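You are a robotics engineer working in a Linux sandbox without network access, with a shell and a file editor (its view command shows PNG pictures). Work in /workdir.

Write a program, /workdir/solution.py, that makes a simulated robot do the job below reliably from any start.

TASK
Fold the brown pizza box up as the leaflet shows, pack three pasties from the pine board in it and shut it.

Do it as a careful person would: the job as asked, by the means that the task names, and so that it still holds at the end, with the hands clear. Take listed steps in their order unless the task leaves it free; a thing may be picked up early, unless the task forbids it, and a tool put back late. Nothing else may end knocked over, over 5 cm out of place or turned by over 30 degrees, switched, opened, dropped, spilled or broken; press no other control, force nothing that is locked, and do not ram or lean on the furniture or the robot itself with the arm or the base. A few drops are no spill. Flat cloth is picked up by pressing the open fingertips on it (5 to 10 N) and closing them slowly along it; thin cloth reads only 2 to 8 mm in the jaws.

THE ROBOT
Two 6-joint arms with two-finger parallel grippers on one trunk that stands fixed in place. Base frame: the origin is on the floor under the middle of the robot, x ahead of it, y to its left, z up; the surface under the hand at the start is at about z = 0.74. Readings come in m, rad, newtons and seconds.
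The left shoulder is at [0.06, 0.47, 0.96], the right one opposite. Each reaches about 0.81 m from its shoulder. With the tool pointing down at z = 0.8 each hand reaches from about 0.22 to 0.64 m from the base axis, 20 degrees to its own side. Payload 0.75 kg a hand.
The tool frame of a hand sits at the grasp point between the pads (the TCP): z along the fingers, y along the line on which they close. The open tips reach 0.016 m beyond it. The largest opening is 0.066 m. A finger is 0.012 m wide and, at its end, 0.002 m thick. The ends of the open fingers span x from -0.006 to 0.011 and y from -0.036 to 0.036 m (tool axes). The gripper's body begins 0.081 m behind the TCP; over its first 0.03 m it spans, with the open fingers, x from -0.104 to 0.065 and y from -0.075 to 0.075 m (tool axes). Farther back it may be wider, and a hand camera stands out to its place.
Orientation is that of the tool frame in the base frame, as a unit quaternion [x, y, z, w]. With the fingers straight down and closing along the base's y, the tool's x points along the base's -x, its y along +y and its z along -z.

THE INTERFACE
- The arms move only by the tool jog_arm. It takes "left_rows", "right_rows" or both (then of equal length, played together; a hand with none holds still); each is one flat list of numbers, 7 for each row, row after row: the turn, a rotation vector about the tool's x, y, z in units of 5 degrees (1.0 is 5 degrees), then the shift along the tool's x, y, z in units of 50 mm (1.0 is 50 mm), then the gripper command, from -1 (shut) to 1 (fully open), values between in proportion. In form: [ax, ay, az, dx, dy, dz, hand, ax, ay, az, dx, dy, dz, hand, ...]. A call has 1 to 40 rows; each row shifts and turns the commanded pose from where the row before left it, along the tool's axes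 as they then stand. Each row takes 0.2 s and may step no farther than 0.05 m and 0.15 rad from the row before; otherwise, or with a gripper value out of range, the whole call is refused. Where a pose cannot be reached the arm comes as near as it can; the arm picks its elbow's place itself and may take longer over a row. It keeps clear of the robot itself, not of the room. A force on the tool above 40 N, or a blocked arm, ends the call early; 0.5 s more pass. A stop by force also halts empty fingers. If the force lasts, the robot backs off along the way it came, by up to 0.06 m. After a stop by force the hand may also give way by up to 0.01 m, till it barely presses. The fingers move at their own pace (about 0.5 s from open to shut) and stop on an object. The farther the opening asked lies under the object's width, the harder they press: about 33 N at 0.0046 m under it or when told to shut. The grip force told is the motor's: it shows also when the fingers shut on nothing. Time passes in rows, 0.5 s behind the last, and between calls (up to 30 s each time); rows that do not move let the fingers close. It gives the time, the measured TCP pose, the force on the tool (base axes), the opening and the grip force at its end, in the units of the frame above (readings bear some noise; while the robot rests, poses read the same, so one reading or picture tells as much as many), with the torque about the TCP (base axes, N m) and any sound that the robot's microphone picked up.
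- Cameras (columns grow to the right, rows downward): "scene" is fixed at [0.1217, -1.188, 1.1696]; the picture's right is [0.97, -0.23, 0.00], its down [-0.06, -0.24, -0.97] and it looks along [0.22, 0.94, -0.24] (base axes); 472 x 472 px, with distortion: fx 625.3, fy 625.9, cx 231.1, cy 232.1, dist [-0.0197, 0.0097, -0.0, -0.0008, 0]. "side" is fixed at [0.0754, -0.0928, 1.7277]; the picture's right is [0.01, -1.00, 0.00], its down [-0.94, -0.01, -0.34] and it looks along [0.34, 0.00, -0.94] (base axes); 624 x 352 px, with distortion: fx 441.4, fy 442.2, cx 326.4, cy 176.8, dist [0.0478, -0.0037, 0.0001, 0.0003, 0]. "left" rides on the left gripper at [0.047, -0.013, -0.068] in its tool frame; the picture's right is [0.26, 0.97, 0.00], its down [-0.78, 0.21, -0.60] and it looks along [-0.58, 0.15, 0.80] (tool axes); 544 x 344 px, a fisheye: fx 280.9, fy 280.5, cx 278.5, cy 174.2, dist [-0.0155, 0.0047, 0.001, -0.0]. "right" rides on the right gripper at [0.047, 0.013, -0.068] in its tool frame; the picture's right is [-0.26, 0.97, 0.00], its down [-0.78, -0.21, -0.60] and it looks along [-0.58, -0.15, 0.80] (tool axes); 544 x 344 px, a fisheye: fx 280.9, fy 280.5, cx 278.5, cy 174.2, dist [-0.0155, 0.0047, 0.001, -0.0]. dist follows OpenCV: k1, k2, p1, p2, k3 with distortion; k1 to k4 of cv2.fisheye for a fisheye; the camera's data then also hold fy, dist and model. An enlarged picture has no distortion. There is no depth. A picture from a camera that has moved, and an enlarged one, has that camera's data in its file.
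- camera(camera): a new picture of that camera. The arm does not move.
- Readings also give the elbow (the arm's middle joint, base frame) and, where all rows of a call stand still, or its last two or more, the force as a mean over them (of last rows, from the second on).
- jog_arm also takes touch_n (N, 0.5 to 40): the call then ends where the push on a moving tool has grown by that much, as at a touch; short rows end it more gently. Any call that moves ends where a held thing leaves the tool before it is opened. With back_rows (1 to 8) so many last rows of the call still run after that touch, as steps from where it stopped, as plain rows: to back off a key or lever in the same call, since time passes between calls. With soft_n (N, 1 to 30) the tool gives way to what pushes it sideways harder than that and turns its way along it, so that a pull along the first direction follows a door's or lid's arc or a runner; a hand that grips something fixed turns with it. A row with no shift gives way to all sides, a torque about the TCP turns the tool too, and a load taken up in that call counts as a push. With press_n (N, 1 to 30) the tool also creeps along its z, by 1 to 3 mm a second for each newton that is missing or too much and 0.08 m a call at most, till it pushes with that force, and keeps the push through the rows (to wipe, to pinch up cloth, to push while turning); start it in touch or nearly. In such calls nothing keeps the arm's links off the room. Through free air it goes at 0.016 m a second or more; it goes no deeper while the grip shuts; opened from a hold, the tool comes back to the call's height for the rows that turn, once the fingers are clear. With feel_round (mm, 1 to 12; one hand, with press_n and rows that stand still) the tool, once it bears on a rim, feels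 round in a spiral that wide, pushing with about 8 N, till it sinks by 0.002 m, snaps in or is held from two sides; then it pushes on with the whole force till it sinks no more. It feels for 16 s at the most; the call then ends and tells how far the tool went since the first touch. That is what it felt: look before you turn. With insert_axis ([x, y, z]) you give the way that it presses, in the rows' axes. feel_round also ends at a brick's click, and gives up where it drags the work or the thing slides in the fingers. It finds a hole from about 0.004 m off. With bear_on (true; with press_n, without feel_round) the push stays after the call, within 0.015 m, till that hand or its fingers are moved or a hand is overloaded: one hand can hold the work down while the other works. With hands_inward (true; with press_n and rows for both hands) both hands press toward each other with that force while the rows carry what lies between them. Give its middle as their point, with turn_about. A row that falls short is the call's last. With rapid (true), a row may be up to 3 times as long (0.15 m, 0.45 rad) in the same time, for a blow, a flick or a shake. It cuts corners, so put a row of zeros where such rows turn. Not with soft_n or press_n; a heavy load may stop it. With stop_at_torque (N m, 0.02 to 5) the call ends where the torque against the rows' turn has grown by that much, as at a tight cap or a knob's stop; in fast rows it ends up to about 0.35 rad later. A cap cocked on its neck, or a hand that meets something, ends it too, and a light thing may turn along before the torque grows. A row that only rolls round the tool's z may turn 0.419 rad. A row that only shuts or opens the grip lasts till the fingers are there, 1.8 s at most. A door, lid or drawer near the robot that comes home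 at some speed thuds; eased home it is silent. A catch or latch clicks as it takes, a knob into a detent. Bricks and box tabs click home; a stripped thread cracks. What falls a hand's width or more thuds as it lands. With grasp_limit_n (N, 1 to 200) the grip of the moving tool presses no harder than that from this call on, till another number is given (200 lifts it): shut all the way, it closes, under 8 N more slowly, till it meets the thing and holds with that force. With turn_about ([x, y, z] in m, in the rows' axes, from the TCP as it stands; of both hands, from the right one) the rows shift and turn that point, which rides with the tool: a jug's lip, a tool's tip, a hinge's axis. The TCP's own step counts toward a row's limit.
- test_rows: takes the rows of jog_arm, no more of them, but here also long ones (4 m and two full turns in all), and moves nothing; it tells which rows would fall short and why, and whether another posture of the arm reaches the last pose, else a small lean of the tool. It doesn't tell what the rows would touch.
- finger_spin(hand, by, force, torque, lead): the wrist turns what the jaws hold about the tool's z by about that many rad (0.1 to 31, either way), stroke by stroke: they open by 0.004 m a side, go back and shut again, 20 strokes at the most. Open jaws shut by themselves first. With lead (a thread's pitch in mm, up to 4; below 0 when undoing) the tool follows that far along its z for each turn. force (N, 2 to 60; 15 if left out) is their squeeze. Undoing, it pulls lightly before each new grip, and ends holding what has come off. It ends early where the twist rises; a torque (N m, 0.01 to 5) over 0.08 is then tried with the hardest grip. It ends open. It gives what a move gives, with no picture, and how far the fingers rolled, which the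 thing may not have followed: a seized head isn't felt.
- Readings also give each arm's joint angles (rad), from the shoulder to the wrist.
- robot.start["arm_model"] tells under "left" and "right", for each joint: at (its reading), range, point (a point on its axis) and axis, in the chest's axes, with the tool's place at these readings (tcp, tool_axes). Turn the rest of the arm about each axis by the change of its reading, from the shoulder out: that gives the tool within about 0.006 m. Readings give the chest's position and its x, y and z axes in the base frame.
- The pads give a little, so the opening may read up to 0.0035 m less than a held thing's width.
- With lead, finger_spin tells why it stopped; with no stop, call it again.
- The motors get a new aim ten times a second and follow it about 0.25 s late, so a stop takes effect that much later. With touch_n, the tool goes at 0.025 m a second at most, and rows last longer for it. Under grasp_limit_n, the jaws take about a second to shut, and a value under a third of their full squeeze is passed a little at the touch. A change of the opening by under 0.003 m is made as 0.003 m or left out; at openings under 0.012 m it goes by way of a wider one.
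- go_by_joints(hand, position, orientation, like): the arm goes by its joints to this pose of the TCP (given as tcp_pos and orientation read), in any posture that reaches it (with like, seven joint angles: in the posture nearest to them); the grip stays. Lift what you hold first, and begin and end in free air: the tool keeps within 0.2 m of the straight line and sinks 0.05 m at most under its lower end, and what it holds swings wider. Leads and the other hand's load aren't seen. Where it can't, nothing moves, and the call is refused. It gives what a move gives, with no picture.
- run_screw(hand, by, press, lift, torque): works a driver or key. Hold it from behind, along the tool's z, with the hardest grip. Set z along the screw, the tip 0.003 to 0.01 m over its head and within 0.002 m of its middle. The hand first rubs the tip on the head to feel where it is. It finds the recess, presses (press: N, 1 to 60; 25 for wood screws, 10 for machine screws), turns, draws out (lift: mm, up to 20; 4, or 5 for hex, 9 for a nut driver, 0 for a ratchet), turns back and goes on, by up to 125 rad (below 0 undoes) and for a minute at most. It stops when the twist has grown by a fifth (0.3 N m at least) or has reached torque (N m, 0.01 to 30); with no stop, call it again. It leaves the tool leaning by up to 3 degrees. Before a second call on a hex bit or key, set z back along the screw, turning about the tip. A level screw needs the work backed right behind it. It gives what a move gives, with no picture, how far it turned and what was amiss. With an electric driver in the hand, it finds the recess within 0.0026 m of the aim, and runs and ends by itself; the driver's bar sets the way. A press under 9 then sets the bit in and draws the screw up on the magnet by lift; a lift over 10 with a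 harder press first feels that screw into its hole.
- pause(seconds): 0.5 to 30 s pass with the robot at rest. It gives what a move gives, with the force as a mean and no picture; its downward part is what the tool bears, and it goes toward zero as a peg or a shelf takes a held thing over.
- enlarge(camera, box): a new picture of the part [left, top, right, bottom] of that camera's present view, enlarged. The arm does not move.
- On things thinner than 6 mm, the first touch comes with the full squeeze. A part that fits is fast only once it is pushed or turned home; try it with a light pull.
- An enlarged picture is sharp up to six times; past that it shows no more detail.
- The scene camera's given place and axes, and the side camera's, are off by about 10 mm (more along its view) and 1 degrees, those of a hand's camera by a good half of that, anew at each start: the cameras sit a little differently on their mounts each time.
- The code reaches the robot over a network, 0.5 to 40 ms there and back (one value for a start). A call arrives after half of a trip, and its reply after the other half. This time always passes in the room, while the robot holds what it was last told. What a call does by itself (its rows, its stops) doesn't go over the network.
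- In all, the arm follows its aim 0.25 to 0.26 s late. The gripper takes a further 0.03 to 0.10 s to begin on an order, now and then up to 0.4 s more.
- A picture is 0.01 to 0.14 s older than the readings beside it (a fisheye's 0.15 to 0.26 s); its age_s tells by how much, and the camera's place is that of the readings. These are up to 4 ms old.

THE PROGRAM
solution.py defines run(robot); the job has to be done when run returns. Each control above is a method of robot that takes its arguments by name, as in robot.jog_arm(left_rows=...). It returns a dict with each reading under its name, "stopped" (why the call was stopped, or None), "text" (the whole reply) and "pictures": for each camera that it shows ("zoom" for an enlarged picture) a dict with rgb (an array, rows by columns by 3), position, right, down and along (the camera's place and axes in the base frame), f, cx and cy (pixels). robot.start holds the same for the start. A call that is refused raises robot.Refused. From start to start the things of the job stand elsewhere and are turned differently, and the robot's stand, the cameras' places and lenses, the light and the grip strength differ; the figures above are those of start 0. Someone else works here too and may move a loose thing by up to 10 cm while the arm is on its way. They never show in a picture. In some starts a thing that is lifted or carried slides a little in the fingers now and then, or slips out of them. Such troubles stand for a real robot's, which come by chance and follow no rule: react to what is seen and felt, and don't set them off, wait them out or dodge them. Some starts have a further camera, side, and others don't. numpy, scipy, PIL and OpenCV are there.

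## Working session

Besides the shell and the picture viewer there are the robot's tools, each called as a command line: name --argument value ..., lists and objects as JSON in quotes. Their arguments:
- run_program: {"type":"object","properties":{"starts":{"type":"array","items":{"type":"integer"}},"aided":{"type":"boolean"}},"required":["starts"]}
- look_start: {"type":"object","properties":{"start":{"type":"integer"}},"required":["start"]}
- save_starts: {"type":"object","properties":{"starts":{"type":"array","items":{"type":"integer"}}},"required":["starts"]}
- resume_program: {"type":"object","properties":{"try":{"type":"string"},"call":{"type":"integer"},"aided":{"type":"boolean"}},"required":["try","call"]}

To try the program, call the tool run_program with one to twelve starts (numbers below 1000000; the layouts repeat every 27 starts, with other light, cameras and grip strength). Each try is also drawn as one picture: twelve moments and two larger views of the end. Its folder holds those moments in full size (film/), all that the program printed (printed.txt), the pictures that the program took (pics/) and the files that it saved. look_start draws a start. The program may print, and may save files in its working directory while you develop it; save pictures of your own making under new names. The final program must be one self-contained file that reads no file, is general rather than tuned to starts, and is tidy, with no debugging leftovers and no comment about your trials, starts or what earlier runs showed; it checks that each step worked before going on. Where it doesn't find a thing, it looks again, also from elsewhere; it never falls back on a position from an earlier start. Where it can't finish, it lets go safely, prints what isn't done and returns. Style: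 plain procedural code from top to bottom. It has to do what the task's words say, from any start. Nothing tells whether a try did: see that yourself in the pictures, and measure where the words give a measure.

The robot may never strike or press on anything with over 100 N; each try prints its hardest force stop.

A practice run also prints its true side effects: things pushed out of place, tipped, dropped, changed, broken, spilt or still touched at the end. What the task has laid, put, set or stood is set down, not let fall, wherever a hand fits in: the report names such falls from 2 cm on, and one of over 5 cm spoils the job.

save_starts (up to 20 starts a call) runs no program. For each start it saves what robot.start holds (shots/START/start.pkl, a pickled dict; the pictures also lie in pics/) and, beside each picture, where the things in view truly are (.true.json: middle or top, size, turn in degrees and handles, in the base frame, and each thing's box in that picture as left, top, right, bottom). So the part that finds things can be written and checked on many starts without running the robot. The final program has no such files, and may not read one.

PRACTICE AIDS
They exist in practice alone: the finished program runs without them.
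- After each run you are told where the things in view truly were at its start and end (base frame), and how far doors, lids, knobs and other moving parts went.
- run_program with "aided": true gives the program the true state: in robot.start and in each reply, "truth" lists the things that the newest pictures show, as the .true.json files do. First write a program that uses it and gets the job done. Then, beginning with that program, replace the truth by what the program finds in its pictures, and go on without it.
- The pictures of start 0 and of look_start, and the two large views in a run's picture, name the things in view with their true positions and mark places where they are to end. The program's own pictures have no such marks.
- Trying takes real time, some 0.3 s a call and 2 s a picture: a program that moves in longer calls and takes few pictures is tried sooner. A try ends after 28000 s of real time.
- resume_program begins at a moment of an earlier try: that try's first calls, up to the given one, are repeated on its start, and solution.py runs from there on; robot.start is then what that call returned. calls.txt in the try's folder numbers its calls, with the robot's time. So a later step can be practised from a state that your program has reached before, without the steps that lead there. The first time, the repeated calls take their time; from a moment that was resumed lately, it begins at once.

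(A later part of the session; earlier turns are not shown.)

```bash
cd /workdir; cat src/c_sight.py src/d_start.py
```

```text
# ---------------------------------------------------------------- seeing

# Outline of a fingertip in the hand's picture (tool x, distance from the pad, tool z), for the finger on the
# camera's side and for the other one.
FINGERTIPS = np.array([[[-11.6, 2.3, -9], [-2.7, 0, 16.4], [7.7, 0, 16.4], [12.4, 12.1, -9]],
                       [[-11.1, 2.2, -9], [-2.7, 0, 15.6], [7.7, 0, 15.6], [12.3, 11.9, -9]]])


def snapshot(hand):
    """A picture of a hand's camera, with the joints' readings and the camera's nominal mount."""
    picture = dict(NOW['robot'].camera(camera=hand)['pictures'][hand])
    p, r = read_pose(hand)
    axes = squared_up(np.array([picture['right'], picture['down'], picture['along']]).T)
    place = 1000 * np.array(picture['position'])
    if 'mount' not in ARM[hand]:
        ARM[hand]['mount'] = (r.T @ axes, r.T @ (place - p))
    mount_axes, mount_place = ARM[hand]['mount']
    r = axes @ mount_axes.T
    picture.update(hand=hand, q=inverse(hand, place - r @ mount_place, r, read_joints(hand))[0], width=opening(hand))
    image = cv2.GaussianBlur(picture['rgb'].astype(np.float32), (0, 0), 0.7) + 4
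    red, green, blue = np.moveaxis(image, -1, 0)
    colour = np.dstack([np.log(red / green), np.log(green / blue), np.log(green)])
    if 'table' not in ARM[hand]:
        ARM[hand]['table'] = np.median(colour[(colour[..., 0] < -0.08) & (colour[..., 1] > -0.04) & (green > 70)], 0)
    warm, yellow, light = np.moveaxis(colour - ARM[hand]['table'], -1, 0)
    picture['table'] = ramp(-warm, -0.14, -0.08) * ramp(yellow, -0.16, -0.1) * ramp(light, -1.1, -0.9)
    picture['card'] = ramp(warm, 0.13, 0.19) * ramp(-warm, -0.6, -0.52) * ramp(yellow, -0.05, 0.01) * ramp(light, -1.05, -0.85)
    picture['warmth'] = red - np.exp(ARM[hand]['table'][0]) * green
    picture['grey'] = image.mean(2)
    return picture


def ramp(value, low, high):
    return np.clip((value - low) / (high - low), 0, 1)


def sample(image, pixels):
    return ndimage.map_coordinates(image, [pixels[..., 1], pixels[..., 0]], order=1)


def mount(hand, x):
    axes, place = ARM[hand]['mount']
    errors = x[SLOT[hand]:]
    return from_rotvec(errors[12:15]) @ axes, place + errors[9:12]


def viewpoint(picture, x):
    """The camera's axes and place, and how its shift and turn depend on the estimate."""
    hand = picture['hand']
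    p, r, jacobian = true_pose(hand, picture['q'], x)
    axes, place = mount(hand, x)
    slope, i = np.zeros((6, len(x))), SLOT[hand]
    slope[:, i:i + 6] = jacobian
    slope[:3, i:i + 6] += np.cross(jacobian[3:].T, r @ place).T
    slope[:3, i + 6:i + 9], slope[:3, i + 9:i + 12], slope[3:, i + 12:i + 15] = np.eye(3), r, r
    slope[:, SPARE:] = np.eye(6)
    return (from_rotvec(x[SPARE + 3:]) @ r @ axes, p + r @ place + x[SPARE:SPARE + 3]), slope


def project(picture, view, points):
    local = (points - view[1]) @ view[0]
    radius = np.hypot(local[..., 0], local[..., 1])
    angle = np.arctan2(radius, local[..., 2])
    bent = angle * np.polyval([*picture['dist'][3::-1], 1], np.minimum(angle, 1.5) ** 2)
    return local[..., :2] * (bent / np.maximum(radius, 1e-6))[..., None] * [picture['f'], picture['fy']] \
        + [picture['cx'], picture['cy']]


def normals_of(picture, view, points, directions):
    """Unit normals of edges in the picture."""
    d = project(picture, view, points + 0.1 * directions) - project(picture, view, points)
    return np.c_[d[:, 1], -d[:, 0]] / np.maximum(np.linalg.norm(d, axis=1), 1e-9)[:, None]


def pull(picture, view, points, normals):
    """How many pixels each point moves along its normal for a mm along x, y and z."""
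    pixels = project(picture, view, points)
    return np.stack([((project(picture, view, points + 0.1 * e) - pixels) * normals).sum(1) * 10 for e in np.eye(3)], 1)


def peak(values):
    """Place of each row's largest value, to a fraction of a step."""
    i, j = np.arange(len(values)), np.clip(np.argmax(values, 1), 1, values.shape[1] - 2)
    before, here, after = values[i, j - 1], values[i, j], values[i, j + 1]
    return j + np.clip(0.5 * (before - after) / np.minimum(before - 2 * here + after, -1e-3), -1, 1), here


def improve(x, errors, slope, scale):
    """One robust step of the estimate toward zero errors; gives the new estimate and its covariance."""
    weights = 1 / (1 + (errors / scale) ** 2) / (2 * scale) ** 2
    gain = np.eye(len(x)) + EST['P'] @ slope.T @ (slope * weights[:, None])
    covariance = np.linalg.solve(gain, EST['P'])
    return EST['x'] + covariance @ slope.T @ (weights * (slope @ (x - EST['x']) - errors)), (covariance + covariance.T) / 2


def fit_mount(picture):
    """Finds where the camera sits on its hand from the fingertips in its picture."""
    hand = picture['hand']
    points, directions, middles = [], [], []
    for outline, side in zip(FINGERTIPS, (-SIDE[hand], SIDE[hand])):
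        corners = (outline + [0, picture['width'] / 2, 0]) * [1, side, 1]
        for a, b in zip(corners, corners[1:]):
            for t in np.linspace(0.12, 0.88, 8):
                points.append(a + t * (b - a))
                directions.append((b - a) / np.linalg.norm(b - a))
                middles.append(corners.mean(0))
    points, x, i = np.array(points), EST['x'].copy(), SLOT[hand] + 9
    view = mount(hand, x)
    normals = normals_of(picture, view, points, np.array(directions))
    outward = project(picture, view, points) - project(picture, view, np.array(middles))
    normals *= np.sign((outward * normals).sum(1))[:, None]
    shifts = np.mgrid[-18:19, -18:19, -18:19].reshape(3, -1).T
    pixels, light = project(picture, view, points[::2] - shifts[:, None]), np.log(picture['grey'] + 16)
    contrast = sample(light, pixels + 2.5 * normals[::2]) - sample(light, pixels - 2.5 * normals[::2])
    score = np.minimum(contrast, 0.5).mean(1)
    if score.max() < 0.3:
        return False
    x[i:i + 3] += shifts[np.argmax(score)]
    for reach in (5, 4, 3, 2, 2):
        view = mount(hand, x)
        steps = np.arange(-reach - 0.5, reach + 0.6, 0.5)
        line = sample(picture['grey'], project(picture, view, points)[:, None] + steps[:, None] * normals[:, None])
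        where, rise = peak(line[:, 2:] - line[:, :-2])
        g, slope = pull(picture, view, points, normals), np.zeros((len(points), len(x)))
        slope[:, i:i + 6] = -np.c_[g, np.cross(points - view[1], g)]
        x, covariance = improve(x, (reach - where / 2)[rise > 6], slope[rise > 6], reach / 4)
    EST.update(x=x, P=covariance)
    return True


def shadow(picture, view, frames):
    """The pixels that the box should cover."""
    mask = np.zeros(picture['grey'].shape, np.uint8)
    for z in (0, CARD):
        pixels = project(picture, view, placed(frames, RING_POINTS + [0, 0, z], RING_OWNERS))
        for i in range(len(NAMES)):
            cv2.fillPoly(mask, [np.round(pixels[RING_OWNERS == i] * 8).astype(np.int32)], 1, shift=3)
    return cv2.morphologyEx(mask, cv2.MORPH_CLOSE, np.ones((3, 3), np.uint8)).astype(np.float32)


def silhouette(picture, view, frames):
    """Points of the blank that should stand against the table, with their panels, pixels and outward normals."""
    mask = shadow(picture, view, frames)
    faces = [EDGE_POINTS + [0, 0, z] for z in (0, CARD)]
    low, high = [placed(frames, face, EDGE_OWNERS) for face in faces]
    normals = normals_of(picture, view, high, placed(frames, faces[1] + EDGE_DIRECTIONS, EDGE_OWNERS) - high)
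    a, b = project(picture, view, low), project(picture, view, high)
    half = np.abs(((a - b) * normals).sum(1))[:, None] / 2
    covered = [np.max([sample(mask, (a + b) / 2 + s * normals * (half + d)) for d in (2, 4)], 0) for s in (1, -1)]
    normals *= np.where(covered[0] < covered[1], 1, -1)[:, None]
    upper = (((b - a) * normals).sum(1) > 0)[:, None]
    pixels = np.where(upper, b, a)
    keep = (np.min(covered, 0) < 0.1) & (pixels > 5).all(1) & (pixels < np.array(mask.shape[::-1]) - 6).all(1)
    return np.where(upper, faces[1], faces[0])[keep], EDGE_OWNERS[keep], pixels[keep], normals[keep]


def card_edges(picture, pixels, normals, reach):
    """How far along each normal the card gives way to the table, and whether it does."""
    steps = np.arange(-reach - 4, reach + 5)
    lines = pixels[:, None] + steps[:, None] * normals[:, None]
    card, table, warmth = [sample(picture[k], lines) for k in ('card', 'table', 'warmth')]
    inside = card[:, 1:-7] + np.maximum(card[:, :-8], card[:, 2:-6])
    plausible = np.minimum(inside, table[:, 6:-2] + table[:, 7:-1]) > 1.2
    drop = warmth[:, 3:-5] - warmth[:, 5:-3]
    where, strength = peak(plausible * drop * np.exp(-0.5 * (steps[4:-4] / reach) ** 2))
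    return where - reach, strength > 2.5


def box_slope(picture, x, frames, points, owners, normals):
    """How the edges' pixels move with the estimate."""
    view, camera = viewpoint(picture, x)
    g = pull(picture, view, points, normals)
    slope = -np.c_[g, np.cross(points - view[1], g)] @ camera
    slope[:, SLOT['x']], slope[:, SLOT['y']] = g[:, 0], g[:, 1]
    slope[:, SLOT['yaw']] = np.radians(np.cross(points - frames['bottom'][1], g)[:, 2])
    for i, name in enumerate(NAMES):
        rows = owners == i
        while name != 'bottom':
            parent, point, axis, _ = PANELS[name]
            r, t = frames[parent]
            arms = points[rows] - r @ [*point, CARD / 2] - t
            slope[rows, SLOT[name]] = np.radians(np.cross(arms, g[rows]) @ r @ [*axis, 0])
            name = parent
    return slope


def fit_box(picture, x, reaches):
    """Fits the estimate to the card's outline; gives it, its covariance and how many edges agree and disagree."""
    for reach in reaches:
        view, frames = viewpoint(picture, x)[0], panel_frames(x)
        flat, owners, pixels, normals = silhouette(picture, view, frames)
        offsets, found = card_edges(picture, pixels, normals, reach)
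        goals = (pixels + offsets[:, None] * normals)[found]
        for _ in range(3):
            frames = panel_frames(x)
            points = placed(frames, flat[found], owners[found])
            errors = ((project(picture, viewpoint(picture, x)[0], points) - goals) * normals[found]).sum(1)
            slope = box_slope(picture, x, frames, points, owners[found], normals[found])
            x, covariance = improve(x, errors, slope, max(0.7, reach / 5))
    wrong = (sample(picture['table'], pixels - 4 * normals) > 0.7) | (sample(picture['card'], pixels + 4 * normals) > 0.7)
    return x, covariance, int((np.abs(errors) < 1.5).sum()), int(wrong.sum())


def guesses(picture, flat_panels, around, yaws):
    """The likeliest place of the box within around mm of where it was thought to be, from a view onto the table."""
    x, cell = EST['x'].copy(), 4
    half = int((around + 420) / cell)
    grid = np.mgrid[-half:half + 1, -half:half + 1].T * cell + x[[SLOT['x'], SLOT['y']]]
    pixels = project(picture, viewpoint(picture, x)[0], np.dstack([grid, np.full(grid.shape[:2], TABLE + CARD)]))
    seen = sample(picture['card'] - picture['table'], pixels).astype(np.float32)
    best = []
    for yaw in yaws:
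        inside, size = np.zeros((2, 211, 211), np.uint8), 105
        for i, name in enumerate(NAMES):
            corners = np.array(PANELS[name][3]) @ rz(yaw)[:2, :2].T / cell + size
            cv2.fillPoly(inside[int(name in flat_panels)], [np.round(corners * 8).astype(np.int32)], 1, shift=3)
        rim = cv2.dilate(inside[1], np.ones((11, 11), np.uint8)) > cv2.dilate(inside[0], np.ones((15, 15), np.uint8))
        pattern = np.where(inside[1] > 0, 0.5, -1.0 * rim).astype(np.float32)
        _, score, _, (i, j) = cv2.minMaxLoc(cv2.matchTemplate(seen, pattern, cv2.TM_CCORR))
        best.append((score, *grid[j + size, i + size], yaw))
    x[SLOT['x']:SLOT['x'] + 3] = max(best)[1:]
    return x


def look(hand, search=None, picture=None):
    """Updates the estimate from a new picture of one hand's camera; tells whether the box was recognised."""
    picture = picture or snapshot(hand)
    if not ARM[hand].get('mounted'):
        ARM[hand]['mounted'] = fit_mount(picture)
    i, before = SLOT[hand], dict(EST)
    EST.update(x=EST['x'].copy(), P=EST['P'].copy())
    EST['P'][i:i + 9, i:i + 9] += np.diag(np.r_[np.radians([0.03, 0.03, 0.03, 0.1, 0.1, 0.1]), [0.3] * 3] ** 2)
    EST['x'][SPARE:], EST['P'][SPARE:], EST['P'][:, SPARE:] = 0, 0, 0
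    EST['P'][SPARE:, SPARE:] = np.diag(np.r_[[0.5] * 3, np.radians([0.12] * 3)] ** 2)
    if search:
        around, yaws = search
        x = guesses(picture, [n for n in NAMES if n == 'bottom' or abs(known(n)) < 20], around, yaws)
        for name, spread in (('x', 30), ('y', 30), ('yaw', 8)):
            expect(name, x[SLOT[name]], spread)
    x, covariance, agree, disagree = fit_box(picture, EST['x'], (40, 30, 20, 12, 8, 5, 3, 3))
    NOW['seen'] = (picture, agree, disagree)
    recognised = agree >= 40 and disagree < 0.5 * agree
    EST.update(dict(x=x, P=covariance) if recognised else before)
    return recognised


# ---------------------------------------------------------------- finding and placing the blank

def mirror_pose(hand, x, y, z, r, width=OPEN):
    """A waypoint in the room, y being counted toward the hand's own side."""
    return at(np.array([x, SIDE[hand] * y, z]), r, width, frame=ROOM)


def survey():
    """Looks at the blank from several postures, which also tells how the arms differ from their readings."""
    move(**{h: [mirror_pose(h, 330, 160, 230, lengthwise(h, 0, 10))] for h in HANDS}, wait=2, trim=True)
    expect('x', 400)
    expect('y', 0)
    if not any(look(hand, search=(220, range(-60, 61, 4))) for hand in HANDS):
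        raise Trouble('the blank was not found')
    look('right')
    for x, y, z, tilt, lean in ((400, 200, 170, 0, 0), (350, 170, 110, -30, 10), (430, 170, 100, 25, 20), (390, 170, 70, 0, 10)):
        move(**{h: [mirror_pose(h, x, y, z, across(h, tilt, lean))] for h in HANDS}, wait=2, trim=True)
        for hand in HANDS:
            look(hand)


def together(*waypoints):
    """Turns a list of {hand: waypoint} into each hand's list of waypoints."""
    return {hand: [w[hand] for w in waypoints] for hand in waypoints[0]}


def loosen(shift=10, yaw=4):
    """The box has been handled, so it may have moved."""
    for name, spread in (('x', shift), ('y', shift), ('yaw', yaw)):
        expect(name, spread=spread)


def slide_blank(x, y):
    """Slides the blank under two fingertips, stroke by stroke, till it lies square to the robot at x, y."""
    spots = {'left': np.array([0, 230, 0]), 'right': np.array([0, -60, 0])}

    def tips(z, frame, push=0, drag=0, rows=1):
        return {h: dict(at(spot + [0, 0, z], across(h), 0, frame=frame, rows=rows), F=push * (drag * ways[h] - [0, 0, 1]))
                for h, spot in spots.items()}

    for _ in range(8):
        here = np.array([known('x'), known('y'), known('yaw')])
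        step = [x, y, 0] - here
        if np.hypot(*step[:2]) < 8 and abs(step[2]) < 2.5:
            return
        step *= min(1.25, 100 / (np.hypot(*step[:2]) + 4 * abs(step[2])))
        start, end = [(rz(p[2]), np.array([*p[:2], TABLE])) for p in (here, here + step)]
        ways = {h: end[0] @ spot + end[1] - start[0] @ spot - start[1] for h, spot in spots.items()}
        ways = {h: way / max(np.linalg.norm(way), 10) for h, way in ways.items()}
        move(**together(tips(70, start), tips(20, start)), wait=1, trim=True)
        move(**together(tips(3, start), tips(3, start, 8, rows=2), tips(3, start, 8, 0.6), tips(3, end, 8, 0.6)), speed=8, spin=2, wait=1)
        move(**together(tips(3, end), tips(25, end)), speed=15)
        move(**{h: [mirror_pose(h, x, 170 + SIDE[h] * y, 130, across(h, 0, 5))] for h in HANDS}, wait=2, trim=True)
        for name, value, spread in zip(('x', 'y', 'yaw'), here + 0.75 * step, (20, 20, 8)):
            expect(name, value, spread)
        look('right', search=(120, known('yaw') + np.arange(-24, 25, 4)))
        look('left')
    raise Trouble('the blank does not slide')
```

```bash
cd /workdir; cat src/e_walls.py src/f_front.py src/g_lid.py; cat dev/h.py dev/w.py
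```

```text
# ---------------------------------------------------------------- the side walls and their ears

def other(hand):
    return 'left' if hand == 'right' else 'right'


def wall_name(s):
    return 'far' if s > 0 else 'near'


def ear_name(s, end):
    return wall_name(s) + (' back ear' if end > 0 else ' front ear')


def inspect(*outcomes, shift=6, yaw=3, spread=10):
    """Looks at the box with both hands and keeps the outcome (crease -> angle) that fits the pictures best."""
    move(**{h: [mirror_pose(h, known('x') - 35, 170 + SIDE[h] * known('y'), 130, across(h, 0, 5))] for h in HANDS}, wait=2, trim=True)
    loosen(shift, yaw)
    pictures, before = [snapshot(hand) for hand in HANDS], dict(EST)
    for search in (None, (140, known('yaw') + np.arange(-32, 33, 4))):
        fits = []
        for outcome in outcomes or [{}]:
            EST.update(x=before['x'].copy(), P=before['P'].copy())
            for name, angle in outcome.items():
                expect(name, angle, spread)
            score = 0
            for picture in pictures:
                score += look(picture['hand'], None if score else search, picture) * (NOW['seen'][1] - 2 * NOW['seen'][2] + 1000)
            fits.append((score, dict(EST)))
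        score, best = max(fits, key=lambda fit: fit[0])
        if score > 2000:
            EST.update(best)
            return
    EST.update(before)
    raise Trouble('the box was not recognised')


def prise_wall(s, hand):
    """Pinches a flat side wall between its edge and the bottom and rolls the hand, so that the wall stays raised.

    The other hand lifts the edge first, which lets this hand take it well up on the pad.
    """
    helper, push = other(hand), 15 + 3 * s
    leans = {hand: 16 - 4 * s, helper: 25 + 5 * s}

    def pinch(h, z, roll, width, force=0, grip=None, u=81, rows=1):
        waypoint = at(np.array([s * u, SIDE[h] * 72, z + 5 * sind(leans[h]) + roll / 12]), across(h, -s * roll, leans[h]),
                      width, -s * SIDE[h], (0, 0, -force), rows)
        return dict(waypoint, w=grip or width)

    move(**{h: [pinch(h, 70, -2.5, 64), pinch(h, 15, -2.5, 64)] for h in HANDS}, wait=1, trim=True)
    move(**{h: [pinch(h, 2, -2.5, 64), pinch(h, 2, -2.5, 64, push if h == helper else 6, rows=2)] for h in HANDS}, speed=10)
    move(**{helper: [pinch(helper, 2, -2.5, 59, push, 44)]}, wait=4, grasp_limit_n=10)
    move(**{helper: [pinch(helper, 2, 6.5, 59, push, 44)], hand: [pinch(hand, 2, 0, 64, 6), pinch(hand, 2, 0, 64, push)]}, spin=2.5)
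    move(**{hand: [pinch(hand, 2, 0, 57, push, 42)]}, wait=4, grasp_limit_n=13)
    eased = opening(helper) + 3
    move(**{helper: [pinch(helper, 2, 6.5, 59, 12, eased)]}, wait=1)
    u = 81
    for roll in (12, 26, 40):
        move(**{hand: [pinch(hand, 2, roll, opening(hand), push - 3, 42, u)]}, spin=3, wait=8 * (roll == 40))
        u = np.clip(s * tip(hand, -s * SIDE[hand])[0], 81, 88)
    width = opening(hand)
    move(**{hand: [pinch(hand, 2, 40, width, u=u), pinch(hand, 20, 40, width, u=u), pinch(hand, 60, 0, OPEN)]}, speed=10)
    move(**{helper: [pinch(helper, 2, 6.5, 59, 0, eased), pinch(helper, 20, 6.5, 59, 0, eased), pinch(helper, 60, 0, OPEN)],
            hand: [pinch(hand, 60, 0, OPEN)]}, grasp_limit_n=200)


def sweep_wall(s, hand, force):
    """Hooks a fingertip under a raised side wall and holds the wall folded far over, for it springs back."""
    helper, lean, tilt = other(hand), 21.5 + 6.5 * s, 15.5 - 2.5 * s

    def hook(u, z, push=(0, 0, 0), rows=1):
        return at(np.array([s * u, SIDE[hand] * 85, z + 5 * sind(lean)]), across(hand, s * tilt, lean), OPEN, s * SIDE[hand], push, rows)

    def hold(z, down=0, outward=0):
        return at(np.array([-s * 10, SIDE[helper] * 15, z + 2.5]), across(helper, 0, 30), 0, 0, (s * outward, 0, -down))

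    def fold(angle, radius, gap, inward, up, rows=1):
        u, z = 91.5 + radius * cosd(angle) + gap * sind(angle), 1.5 + radius * sind(angle) - gap * cosd(angle)
        return {hand: hook(u, z, (-s * inward, 0, up), rows), helper: hold(2, 18, 0.6 * inward)}

    move(**{helper: [hold(90), hold(15)], hand: [hook(150, 70), hook(150, 15)]}, wait=1, trim=True)
    move(**{helper: [hold(2), dict(hold(2, 18), rows=2)], hand: [hook(148, 3), hook(136, 3)]}, speed=8)
    arc = ((20, 43, 10, 4, 1), (30, 42, 9, 6, 3), (45, 39, 6, 6, 4), (60, 35, 3, 6, 3), (80, 32, 2, 6, 1),
           (100, 32, 2, 7, -1), (120, 33, 2, 7, -4), (135, 35, 2, 6, -6), (143, 36, 2, 5, -force, 2))
    move(**together(*[fold(*step) for step in arc]), speed=5, wait=40)
    sh('held', hand, s * SIDE[hand], wall_name(s), ear_name(s, -1))
    spring = {angle: np.clip((angle - 90) * 0.08, 0, 6) for angle in range(145, 60, -20)}
    move(**together(*[fold(a, 32, 2, push * sind(a), push * cosd(a)) for a, push in spring.items()]), speed=10)
    move(**{hand: [hook(115, 45), hook(115, 90)]})
    move(**{helper: [hold(2), hold(90)]})


def raise_wall(s):
    """Folds a side wall up, with the blank at the distance from the robot at which the hands can do so."""
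    name, hand, force = wall_name(s), 'left' if s > 0 else 'right', 9
    for _ in range(6):
        if known(name) > 82:
            return
        slide_blank(417 - 22 * s, 20)
        if known(name) < 14:
            prise_wall(s, hand)
            inspect({name: 25}, {name: 0})
        else:
            sweep_wall(s, hand, force)
            inspect({name: 85, ear_name(s, -1): -10, ear_name(s, 1): -10}, {name: known(name)})
            force = min(force + 4, 18)
        angles(); print('   est', round(known(name), 1))
    raise Trouble(f'the {name} side wall does not stay up')


def on_wall(hand, s, z=24, width=0, force=(0, 0, 0), pitch=0, rows=1):
    """A waypoint for the hand that holds the box by a side wall, leaving room for the other hand."""
    return at(np.array([s * 92, SIDE[hand] * 55, z]), across(hand, s, 22 + pitch), width, 0, force, rows)


def hold_wall(hand, s, force=12):
    """Takes hold of a side wall from above and presses the box onto the table with it."""
    move(**{hand: [on_wall(hand, s, width=44), on_wall(hand, s, rows=3)]}, speed=12, wait=2)
    if not 1 < opening(hand) < 5:
        raise Trouble(f'the {wall_name(s)} side wall is not in the jaws')
    move(**{hand: [on_wall(hand, s, force=(0, 0, -force), rows=2)]})


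def release_wall(hand, s):
    move(**{hand: [on_wall(hand, s), on_wall(hand, s, width=30, rows=3), on_wall(hand, s, 90, 30)]}, speed=15)


def sweep_ear(s, end):
    """Leads an ear round its crease with one finger and squeezes it toward its wall, which the other hand holds."""
    hand = 'left' if end > 0 else 'right'
    helper, r = other(hand), across(hand, 0, 28)

    def finger(angle, z=22, radius=37, force=0):
        u = 93 - radius * sind(angle)
        return at(np.array([s * u, end * (93.2 + radius * cosd(angle)), z]), r, np.clip(113 - u, 20, OPEN),
                  -s * SIDE[hand], force * np.array([-s * cosd(angle), -end * sind(angle), 0]))

    def squeeze(width, u):
        return at(np.array([s * u, end * 63, 22]), r, width)

    start = min(known(ear_name(s, end)), 0) - 35
    move(**{hand: [finger(start, 85, 48), finger(start, 65, 48)], helper: [on_wall(helper, s, z, 44) for z in (90, 65)]}, wait=1, trim=True)
    hold_wall(helper, s)
    move(**{hand: [finger(start, 22, 48)]}, speed=12)
    move(**{hand: [finger(angle, force=1.5) for angle in range(-40, 141, 20)] + [squeeze(36, 88), squeeze(22, 87)]}, speed=7, wait=1)
    sh('sq', hand, 0, ear_name(s, end), wall_name(s))
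    move(**{hand: [squeeze(50, 83), finger(120), finger(100), finger(80), finger(60), finger(60, 85)]}, speed=12)
    release_wall(helper, s)


def fold_ear(s, end):
    name = ear_name(s, end)
    for _ in range(3):
        slide_blank(400, 20)
        sweep_ear(s, end)
        inspect({name: 82}, {name: known(name)}, spread=4)
        angles(); print('   est', round(known(name), 1))
        if known(name) > 65:
            return
    raise Trouble(f'the {name} does not stay folded')


# ---------------------------------------------------------------- the front wall

def front_finger(finger, v, z, lean, width, push=(0, 0)):
    """Both hands' waypoints: a right fingertip (-1 outer, 1 inner) at work, the left hand holding the box against it."""
    return {'right': at(np.array([-35, v, z]), lengthwise('right', 0, lean), width, finger, (0, *push)),
            'left': on_wall('left', -1, force=(0, -0.6 * push[0], -14))}


def lift_front():
    """Tips the box by its near wall, slips a finger under the front edge and sweeps the front wall up."""
    def hook(v, z, push=(0, 0)):
        return front_finger(-1, v, z, 35, OPEN, push)

    move(left=[on_wall('left', -1, z, 44) for z in (90, 65)], right=[hook(-214, z)['right'] for z in (90, 45)], wait=1, trim=True)
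    hold_wall('left', -1, 0)
    move(left=[on_wall('left', -1, 34, pitch=6)], right=[hook(-214, 5)['right']], speed=8, spin=2, wait=1)
    move(right=[hook(-182, 5)['right']], speed=8)
    move(left=[on_wall('left', -1), on_wall('left', -1, force=(0, 0, -14), rows=2)], speed=4, spin=2)
    move(**together(hook(-160, 7, (2, 0)), hook(-138, 12, (2, 0)), hook(-125, 25, (3, 2)), hook(-112, 36, (4, 1)),
                    hook(-103, 38, (4, 0))), speed=6, wait=12)
    sh('up', 'right', -1, *FR)
    move(**together(hook(-125, 30), hook(-160, 35), hook(-200, 45), hook(-235, 60)), speed=12)


def roll_front():
    """Rolls the inner wall over the ears with one finger, the other one behind the front wall, and pinches it home.

    The tabs have to ride over the bottom, so the pinching hand rolls to drag the inner wall up, then down again.
    """
    def pinch(z, width, lean, grip=None, rows=1):
        waypoint = at(np.array([-35, -98, z]), lengthwise('right', 0, lean), width, -1, rows=rows)
        return dict(waypoint, w=width if grip is None else grip)

    move(**together(front_finger(1, -200, 54, 25, 24), front_finger(1, -160, 54, 25, 24)), speed=15)
    path = ((-130, 62, 25, 30, (2, 0)), (-115, 72, 25, 40, (2, 0)), (-100, 78, 27, 50, (2, 0)), (-80, 73, 30, 54, (3, -2)),
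            (-72, 64, 30, 52, (2, -3)), (-62, 55, 27, 44, (2, -4)), (-61, 42, 20, 42, (1, -4)), (-65, 31, 10, 36, (0, -3)),
            (-70, 24, 2, 30, (0, -1)))
    move(**together(*[front_finger(1, *step) for step in path]), speed=6, spin=3)
    sh('rolled', 'right', 1, *FR, 'near front ear', 'far front ear', 'near', 'far')
    move(right=[pinch(22, 33, -5), pinch(14, 27, -5), pinch(7, 25, -5)], speed=4, wait=1)
    move(right=[pinch(7, 22, -5, 0)], wait=6)
    for lean in (1, 5, 9):
        sh('pinch', 'right', 1, *FR)
        if opening('right') < 11:
            break
        move(right=[pinch(7, opening('right'), lean, 0)], spin=2, wait=3)
    move(right=[pinch(7, 9, -2, 0)], spin=2, wait=2)
    move(right=[pinch(1, 9, -3, 0)], speed=3, wait=10)
    sh('down', 'right', 1, *FR)
    move(right=[pinch(10, 9, -2, 0), dict(pinch(10, 9, -2), w=36, rows=3), dict(pinch(90, 9, 0), w=36)], speed=15)


def press_rim():
    """Presses on top of the front wall, which clicks the tabs into their slots."""
    def finger(z, force=0, rows=1):
        return at(np.array([0, -90, z]), across('right', 0, 0), 0, 0, (0, 0, -force), rows)

    move(right=[finger(90), finger(62)], wait=1, trim=True)
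    move(right=[finger(52), finger(51, 18, 5)], speed=5, wait=2)
    move(right=[finger(52), finger(90)])


def fold_front():
    locked, sprung = dict(front=90, rim=90, inner=90), dict(front=52, rim=56, inner=50)
    for _ in range(4):
        slide_blank(400, 20)
        if known('front') < 25:
            lift_front()
        else:
            move(left=[on_wall('left', -1, z, 44) for z in (90, 65)], right=[front_finger(1, -200, 90, 25, 24)['right']], wait=1, trim=True)
            hold_wall('left', -1)
        roll_front()
        release_wall('left', -1)
        inspect(locked, sprung, dict(front=48, rim=2, inner=2), dict(front=0, rim=0, inner=0), spread=4)
        angles()
        if known('front') > 80:
            press_rim()
            inspect(locked, sprung, spread=1)
            if known('front') > 80 and NOW['clicks'] > 0:
                return
    raise Trouble('the front wall does not lock')


# ---------------------------------------------------------------- the lid, its wings and its flap

def raise_lid():
    """Tips the box by its near wall, slips a finger under the flap and leads the lid up till the back wall stands."""
    def hook(v, z, lean=35):
        return at(np.array([0, v, z]), lengthwise('left', 0, lean), OPEN, 1)

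    def behind(angle):
        return hook(96.5 + 222 * cosd(angle), 222 * sind(angle), min(35, 90 - angle))

    move(right=[on_wall('right', -1, z, 44) for z in (90, 65)], left=[hook(388, z) for z in (110, 60)], wait=1, trim=True)
    hold_wall('right', -1, 0)
    move(right=[on_wall('right', -1, 36, pitch=8)], left=[hook(388, 5)], speed=8, spin=2, wait=1)
    sh('tip', 'left', 1, *LD); pic('scene')
    move(left=[hook(350, 5)], speed=8)
    move(right=[on_wall('right', -1), on_wall('right', -1, force=(0, 0, -14), rows=2)], speed=4, spin=2)
    sh('down', 'left', 1, *LD)
    for a in (10, 30, 50, 70, 85, 97):
        move(left=[behind(a)], speed=15); sh(a, 'left', 1, *LD, 'near back ear', 'far back ear')
    move(left=[behind(97)], wait=40); sh(a, 'left', 1, *LD, 'near back ear', 'far back ear')
    move(left=[behind(angle) for angle in (85, 70, 55, 45)], speed=15); sh(a, 'left', 1, *LD)
    move(left=[hook(330, 235)], speed=15); sh(a, 'left', 1, *LD)
    release_wall('right', -1)


# development harness: loads the parts of the program, counts calls, keeps checkpoints and prints the truth
import glob, pickle, copy, os, time, traceback
for _f in sorted(glob.glob('/workdir/src/[a-y]_*.py')): exec(compile(open(_f).read(),_f,'exec'))
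np.set_printoptions(linewidth=200,suppress=True,precision=1)
TN={'left side':'near','right side':'far','front wall':'front','wall top':'rim','inner wall':'inner','back wall':'back','lid':'lid','lid flap':'flap',
    'left front ear':'near front ear','right front ear':'far front ear','left back ear':'near back ear','right back ear':'far back ear','left wing':'near wing','right wing':'far wing','left lid wing':'near wing','right lid wing':'far wing'}
DEV={'n':0,'truth':{},'marks':{},'pics':[],'log':[]}
class Proxy:
    def __init__(s,r): s.r=r; s.start=r.start; s.Refused=r.Refused
    def __getattr__(s,k):
        def f(**kw):
            r=getattr(s.r,k)(**kw); DEV['n']+=1; note(r)
            if k=='camera' and kw['camera'] in HANDS: DEV['pics'].append(dict(n=DEV['n'],hand=kw['camera'],pic=r['pictures'][kw['camera']],reading=slim(NOW['reading']),EST=copy.deepcopy(EST),truth=copy.deepcopy(DEV['truth'])))
            if k=='jog_arm':
                extra=[l for l in r['text'].split('\n') if not l.startswith(('left_','right_','chest','time_s','left joints allow','right joints allow','stops so far'))]
                if extra: print('  !!',DEV['n'],' | '.join(extra)[:200])
                DEV['log'].append(dict(n=DEV['n'],r=slim(r),truth=copy.deepcopy(DEV['truth'])))
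            return r
        return f
def slim(r): return {k:v for k,v in r.items() if k not in ('pictures','truth','text')}
def note(r):
    T=DEV['truth']; P=[]
    for t in r.get('truth') or []:
        n=t['name']
        if n=='brown pizza box': T['box']=t
        elif n.startswith('brown pizza box ') and 'now' in t: T[TN.get(n[16:],n[16:])]=t['now']
        elif n=='pasty': P.append(t)
        elif not n.startswith('brown'): T[n]=t
    if P: T['pasties']=P
def mark(name):
    DEV['marks'][name]=copy.deepcopy(dict(n=DEV['n'],ARM=ARM,AIM=AIM,EST=EST,NOW={k:(slim(v) if k=='reading' else v) for k,v in NOW.items() if k not in('robot','seen')},truth=DEV['truth']))
    print(f"[{name}: call {DEV['n']}, {NOW['reading']['time_s']:.0f} s]")
def save():
    pickle.dump(DEV['marks'],open('marks.pkl','wb')); pickle.dump(dict(pics=DEV['pics'],log=DEV['log'],ARM=ARM),open('log.pkl','wb'))
def init(robot,run=None,name=None):
    R=Proxy(robot); note(robot.start)
    if run is None: return begin(R)
    M=pickle.load(open(glob.glob(f'/workdir/runs/{run}*/marks.pkl')[0],'rb')); m=M[name]; DEV['marks']={k:v for k,v in M.items() if v['n']<=m['n']}
    ARM.update(m['ARM']); AIM.update(m['AIM']); EST.update(m['EST']); NOW.update(clicks=0); NOW.update(m['NOW'],robot=R); DEV['n']=m['n']; DEV['truth']=dict(m['truth'],**DEV['truth'])
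def pic(c='side'): return NOW['robot'].camera(camera=c)['pictures'][c]
def tb():
    t=DEV['truth'].get('box'); return '?' if not t else f"box {t['centre'][0]*1e3:.0f},{t['centre'][1]*1e3:.0f},{t['yaw']:.0f}"+(f" tilt{t['tilt']} z{t['centre'][2]*1e3-741:.0f}" if t['tilt'] else '')
def eb(): return f"est {known('x'):.1f},{known('y'):.1f},{known('yaw'):.1f}"
def sh(tag,hand=None,finger=0,*parts):
    o=f"{DEV['n']} {tag}"
    if hand: o+=f" {tip(hand,finger).round(1).tolist()} F{np.array(NOW['reading'][hand+'_force']).round().astype(int).tolist()} w{opening(hand):.0f}"
    print(o,*[f"{DEV['truth'].get(p,'?')}" for p in parts],tb())
def angles(): print('   true',' '.join(f"{''.join(w[0] for w in n.split()) if ' ' in n else n}={DEV['truth'].get(n,'?')}" for n in NAMES[1:] if abs(DEV['truth'].get(n,0))>2),tb(),eb())
def guarded(f):
    def run(robot):
        try: f(robot)
        except Exception: print(traceback.format_exc()[-700:]); mark('error')
        save()
    return run
FR=('front','rim','inner')
LD=('back','lid','flap')
```

resume_program --try "049_start3" --call 189 --aided true

```text
start 3: the program ran to its end; ended at 408 s after 22 calls; force stops 0; side effects: none; picture: runs/050_start3/film.png
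truly, at the start (base frame, m): brown pizza box middle [0.464, -0.033, 0.741], turned -12.0 degrees; pasty middle [0.442, -0.323, 0.764], turned -92.0 degrees; brown pizza box inside top [0.465, -0.031, 0.743], turned -12.0 degrees; pasty middle [0.362, -0.326, 0.764], turned -81.0 degrees; pasty middle [0.522, -0.319, 0.764], turned -84.0 degrees; brown pizza box left side middle [0.351, -0.008, 0.741], turned to 0.0 degrees (shut 90.0, open 0.0); brown pizza box left back ear middle [0.377, 0.11, 0.741], turned to 0.0 degrees (shut 90.0, open 0.0); pine board middle [0.442, -0.323, 0.746], turned -87.0 degrees; brown pizza box back wall middle [0.49, 0.085, 0.741], turned to -0.0 degrees (shut 90.0, open 0.0); brown pizza box left front ear middle [0.325, -0.127, 0.741], turned to -0.0 degrees (shut 90.0, open 0.0); brown pizza box inner wall middle [0.427, -0.204, 0.741], turned to 0.0 degrees (shut 90.0, open 0.0); brown pizza box left lid wing middle [0.412, 0.224, 0.741], turned to 0.0 degrees (shut 90.0, open 0.0); brown pizza box wall top middle [0.432, -0.177, 0.741], turned to -0.0 degrees (shut 90.0, open 0.0); brown pizza box front wall middle [0.438, -0.151, 0.741], turned to -0.0 degrees (shut 90.0, open 0.0); brown pizza box lid middle [0.515, 0.198, 0.741], turned to 0.0 degrees (shut 90.0, open 0.0); brown pizza box right side middle [0.577, -0.057, 0.741], turned to 0.0 degrees (shut 90.0, open 0.0)
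truly, at the end (base frame, m): brown pizza box middle [0.398, 0.024, 0.741], turned 1.0 degrees; pasty middle [0.442, -0.323, 0.764], turned -92.0 degrees; brown pizza box inside top [0.398, 0.026, 0.743], turned 1.0 degrees; pasty middle [0.362, -0.326, 0.764], turned -81.0 degrees; pasty middle [0.522, -0.319, 0.764], turned -84.0 degrees; brown pizza box left front ear middle [0.337, -0.07, 0.766], turned to 89.6 degrees (shut 90.0, open 0.0); brown pizza box left side middle [0.306, 0.023, 0.766], turned to 89.2 degrees (shut 90.0, open 0.0); brown pizza box wall top middle [0.399, -0.069, 0.79], turned to 90.1 degrees (shut 90.0, open 0.0); brown pizza box inner wall middle [0.399, -0.065, 0.766], turned to 89.0 degrees (shut 90.0, open 0.0); brown pizza box lid flap middle [0.394, 0.326, 0.886], turned to 1.2 degrees (shut 90.0, open 0.0); brown pizza box front wall middle [0.399, -0.073, 0.766], turned to 89.4 degrees (shut 90.0, open 0.0); brown pizza box left back ear middle [0.332, 0.119, 0.766], turned to 84.5 degrees (shut 90.0, open 0.0); brown pizza box right side middle [0.489, 0.026, 0.766], turned to 90.4 degrees (shut 90.0, open 0.0); brown pizza box back wall middle [0.396, 0.141, 0.756], turned to 35.8 degrees (shut 90.0, open 0.0); brown pizza box lid middle [0.395, 0.235, 0.822], turned to -0.8 degrees (shut 90.0, open 0.0); brown pizza box right back ear middle [0.461, 0.119, 0.765], turned to 88.0 degrees (shut 90.0, open 0.0)
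truly, parts that move: brown pizza box left side turns from 90 (shut) to 0 (open) degrees: 0 at the start, 0 to 89.2 on the way, 89.2 at the end; brown pizza box left back ear turns from 90 (shut) to 0 (open) degrees: 0 at the start, 0 to 89.5 on the way, 84.5 at the end; brown pizza box back wall turns from 90 (shut) to 0 (open) degrees: -0 at the start, -0 to 88.6 on the way, 35.8 at the end; brown pizza box left front ear turns from 90 (shut) to 0 (open) degrees: -0 at the start, -0 to 89.7 on the way, 89.6 at the end; brown pizza box inner wall turns from 90 (shut) to 0 (open) degrees: 0 at the start, 0 to 98.6 on the way, 89 at the end; brown pizza box left lid wing turns from 90 (shut) to 0 (open) degrees: 0 at the start, 0 to 0.5 on the way, 0.5 at the end; brown pizza box wall top turns from 90 (shut) to 0 (open) degrees: -0 at the start, -0 to 90.2 on the way, 90.1 at the end; brown pizza box front wall turns from 90 (shut) to 0 (open) degrees: -0 at the start, -0 to 90.1 on the way, 89.4 at the end
193 tip [-0.1, 387.4, 6.7] F[-2, 0, 4] w66 0.1 -1.6 0.3 box 395,29,2 tilt7 z16
196 down [-0.4, 349.0, 6.6] F[2, 1, -2] w66 0.1 3.3 0.3 box 398,25,1
197 10 [1.9, 316.4, 40.7] F[0, 1, -5] w66 9.5 10.2 2.0 83.7 87.8 box 399,24,0
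198 30 [2.6, 290.6, 113.3] F[1, 0, -4] w66 9.5 13.4 2.3 83.7 87.8 box 399,24,0
199 50 [1.9, 243.1, 172.2] F[-1, 0, -5] w66 9.5 13.6 1.6 85.0 87.8 box 399,24,0
200 70 [3.5, 174.5, 214.1] F[-6, 4, -2] w66 60.0 12.7 1.3 87.2 87.8 box 399,24,0
201 85 [7.9, 118.8, 228.7] F[-6, 6, -3] w66 74.9 12.1 1.3 88.4 87.8 box 399,24,0
202 97 [4.0, 70.9, 229.7] F[-5, 8, -3] w66 88.4 10.7 1.3 89.5 87.8 box 399,24,0
204 97 [5.0, 70.4, 231.5] F[-1, 0, 1] w66 88.6 9.9 1.3 89.5 87.8 box 398,24,1
205 97 [2.8, 253.9, 162.3] F[0, 0, 3] w66 88.6 0.8 1.2 box 398,24,1
206 97 [1.1, 332.8, 238.3] F[1, -1, -4] w66 36.0 -0.7 1.2 box 398,24,1
[lid: call 207, 388 s]
   true front=89.4 rim=90.1 inner=89.0 back=35.8 near=89.2 nfe=89.6 nbe=84.5 far=90.4 ffe=90.6 fbe=88.0 box 398,24,1 est 402.0,19.9,0.8
   true front=89.4 rim=90.1 inner=89.0 back=35.8 near=89.2 nfe=89.6 nbe=84.5 far=90.4 ffe=90.6 fbe=88.0 box 398,24,1 est 402.0,19.9,0.8
```

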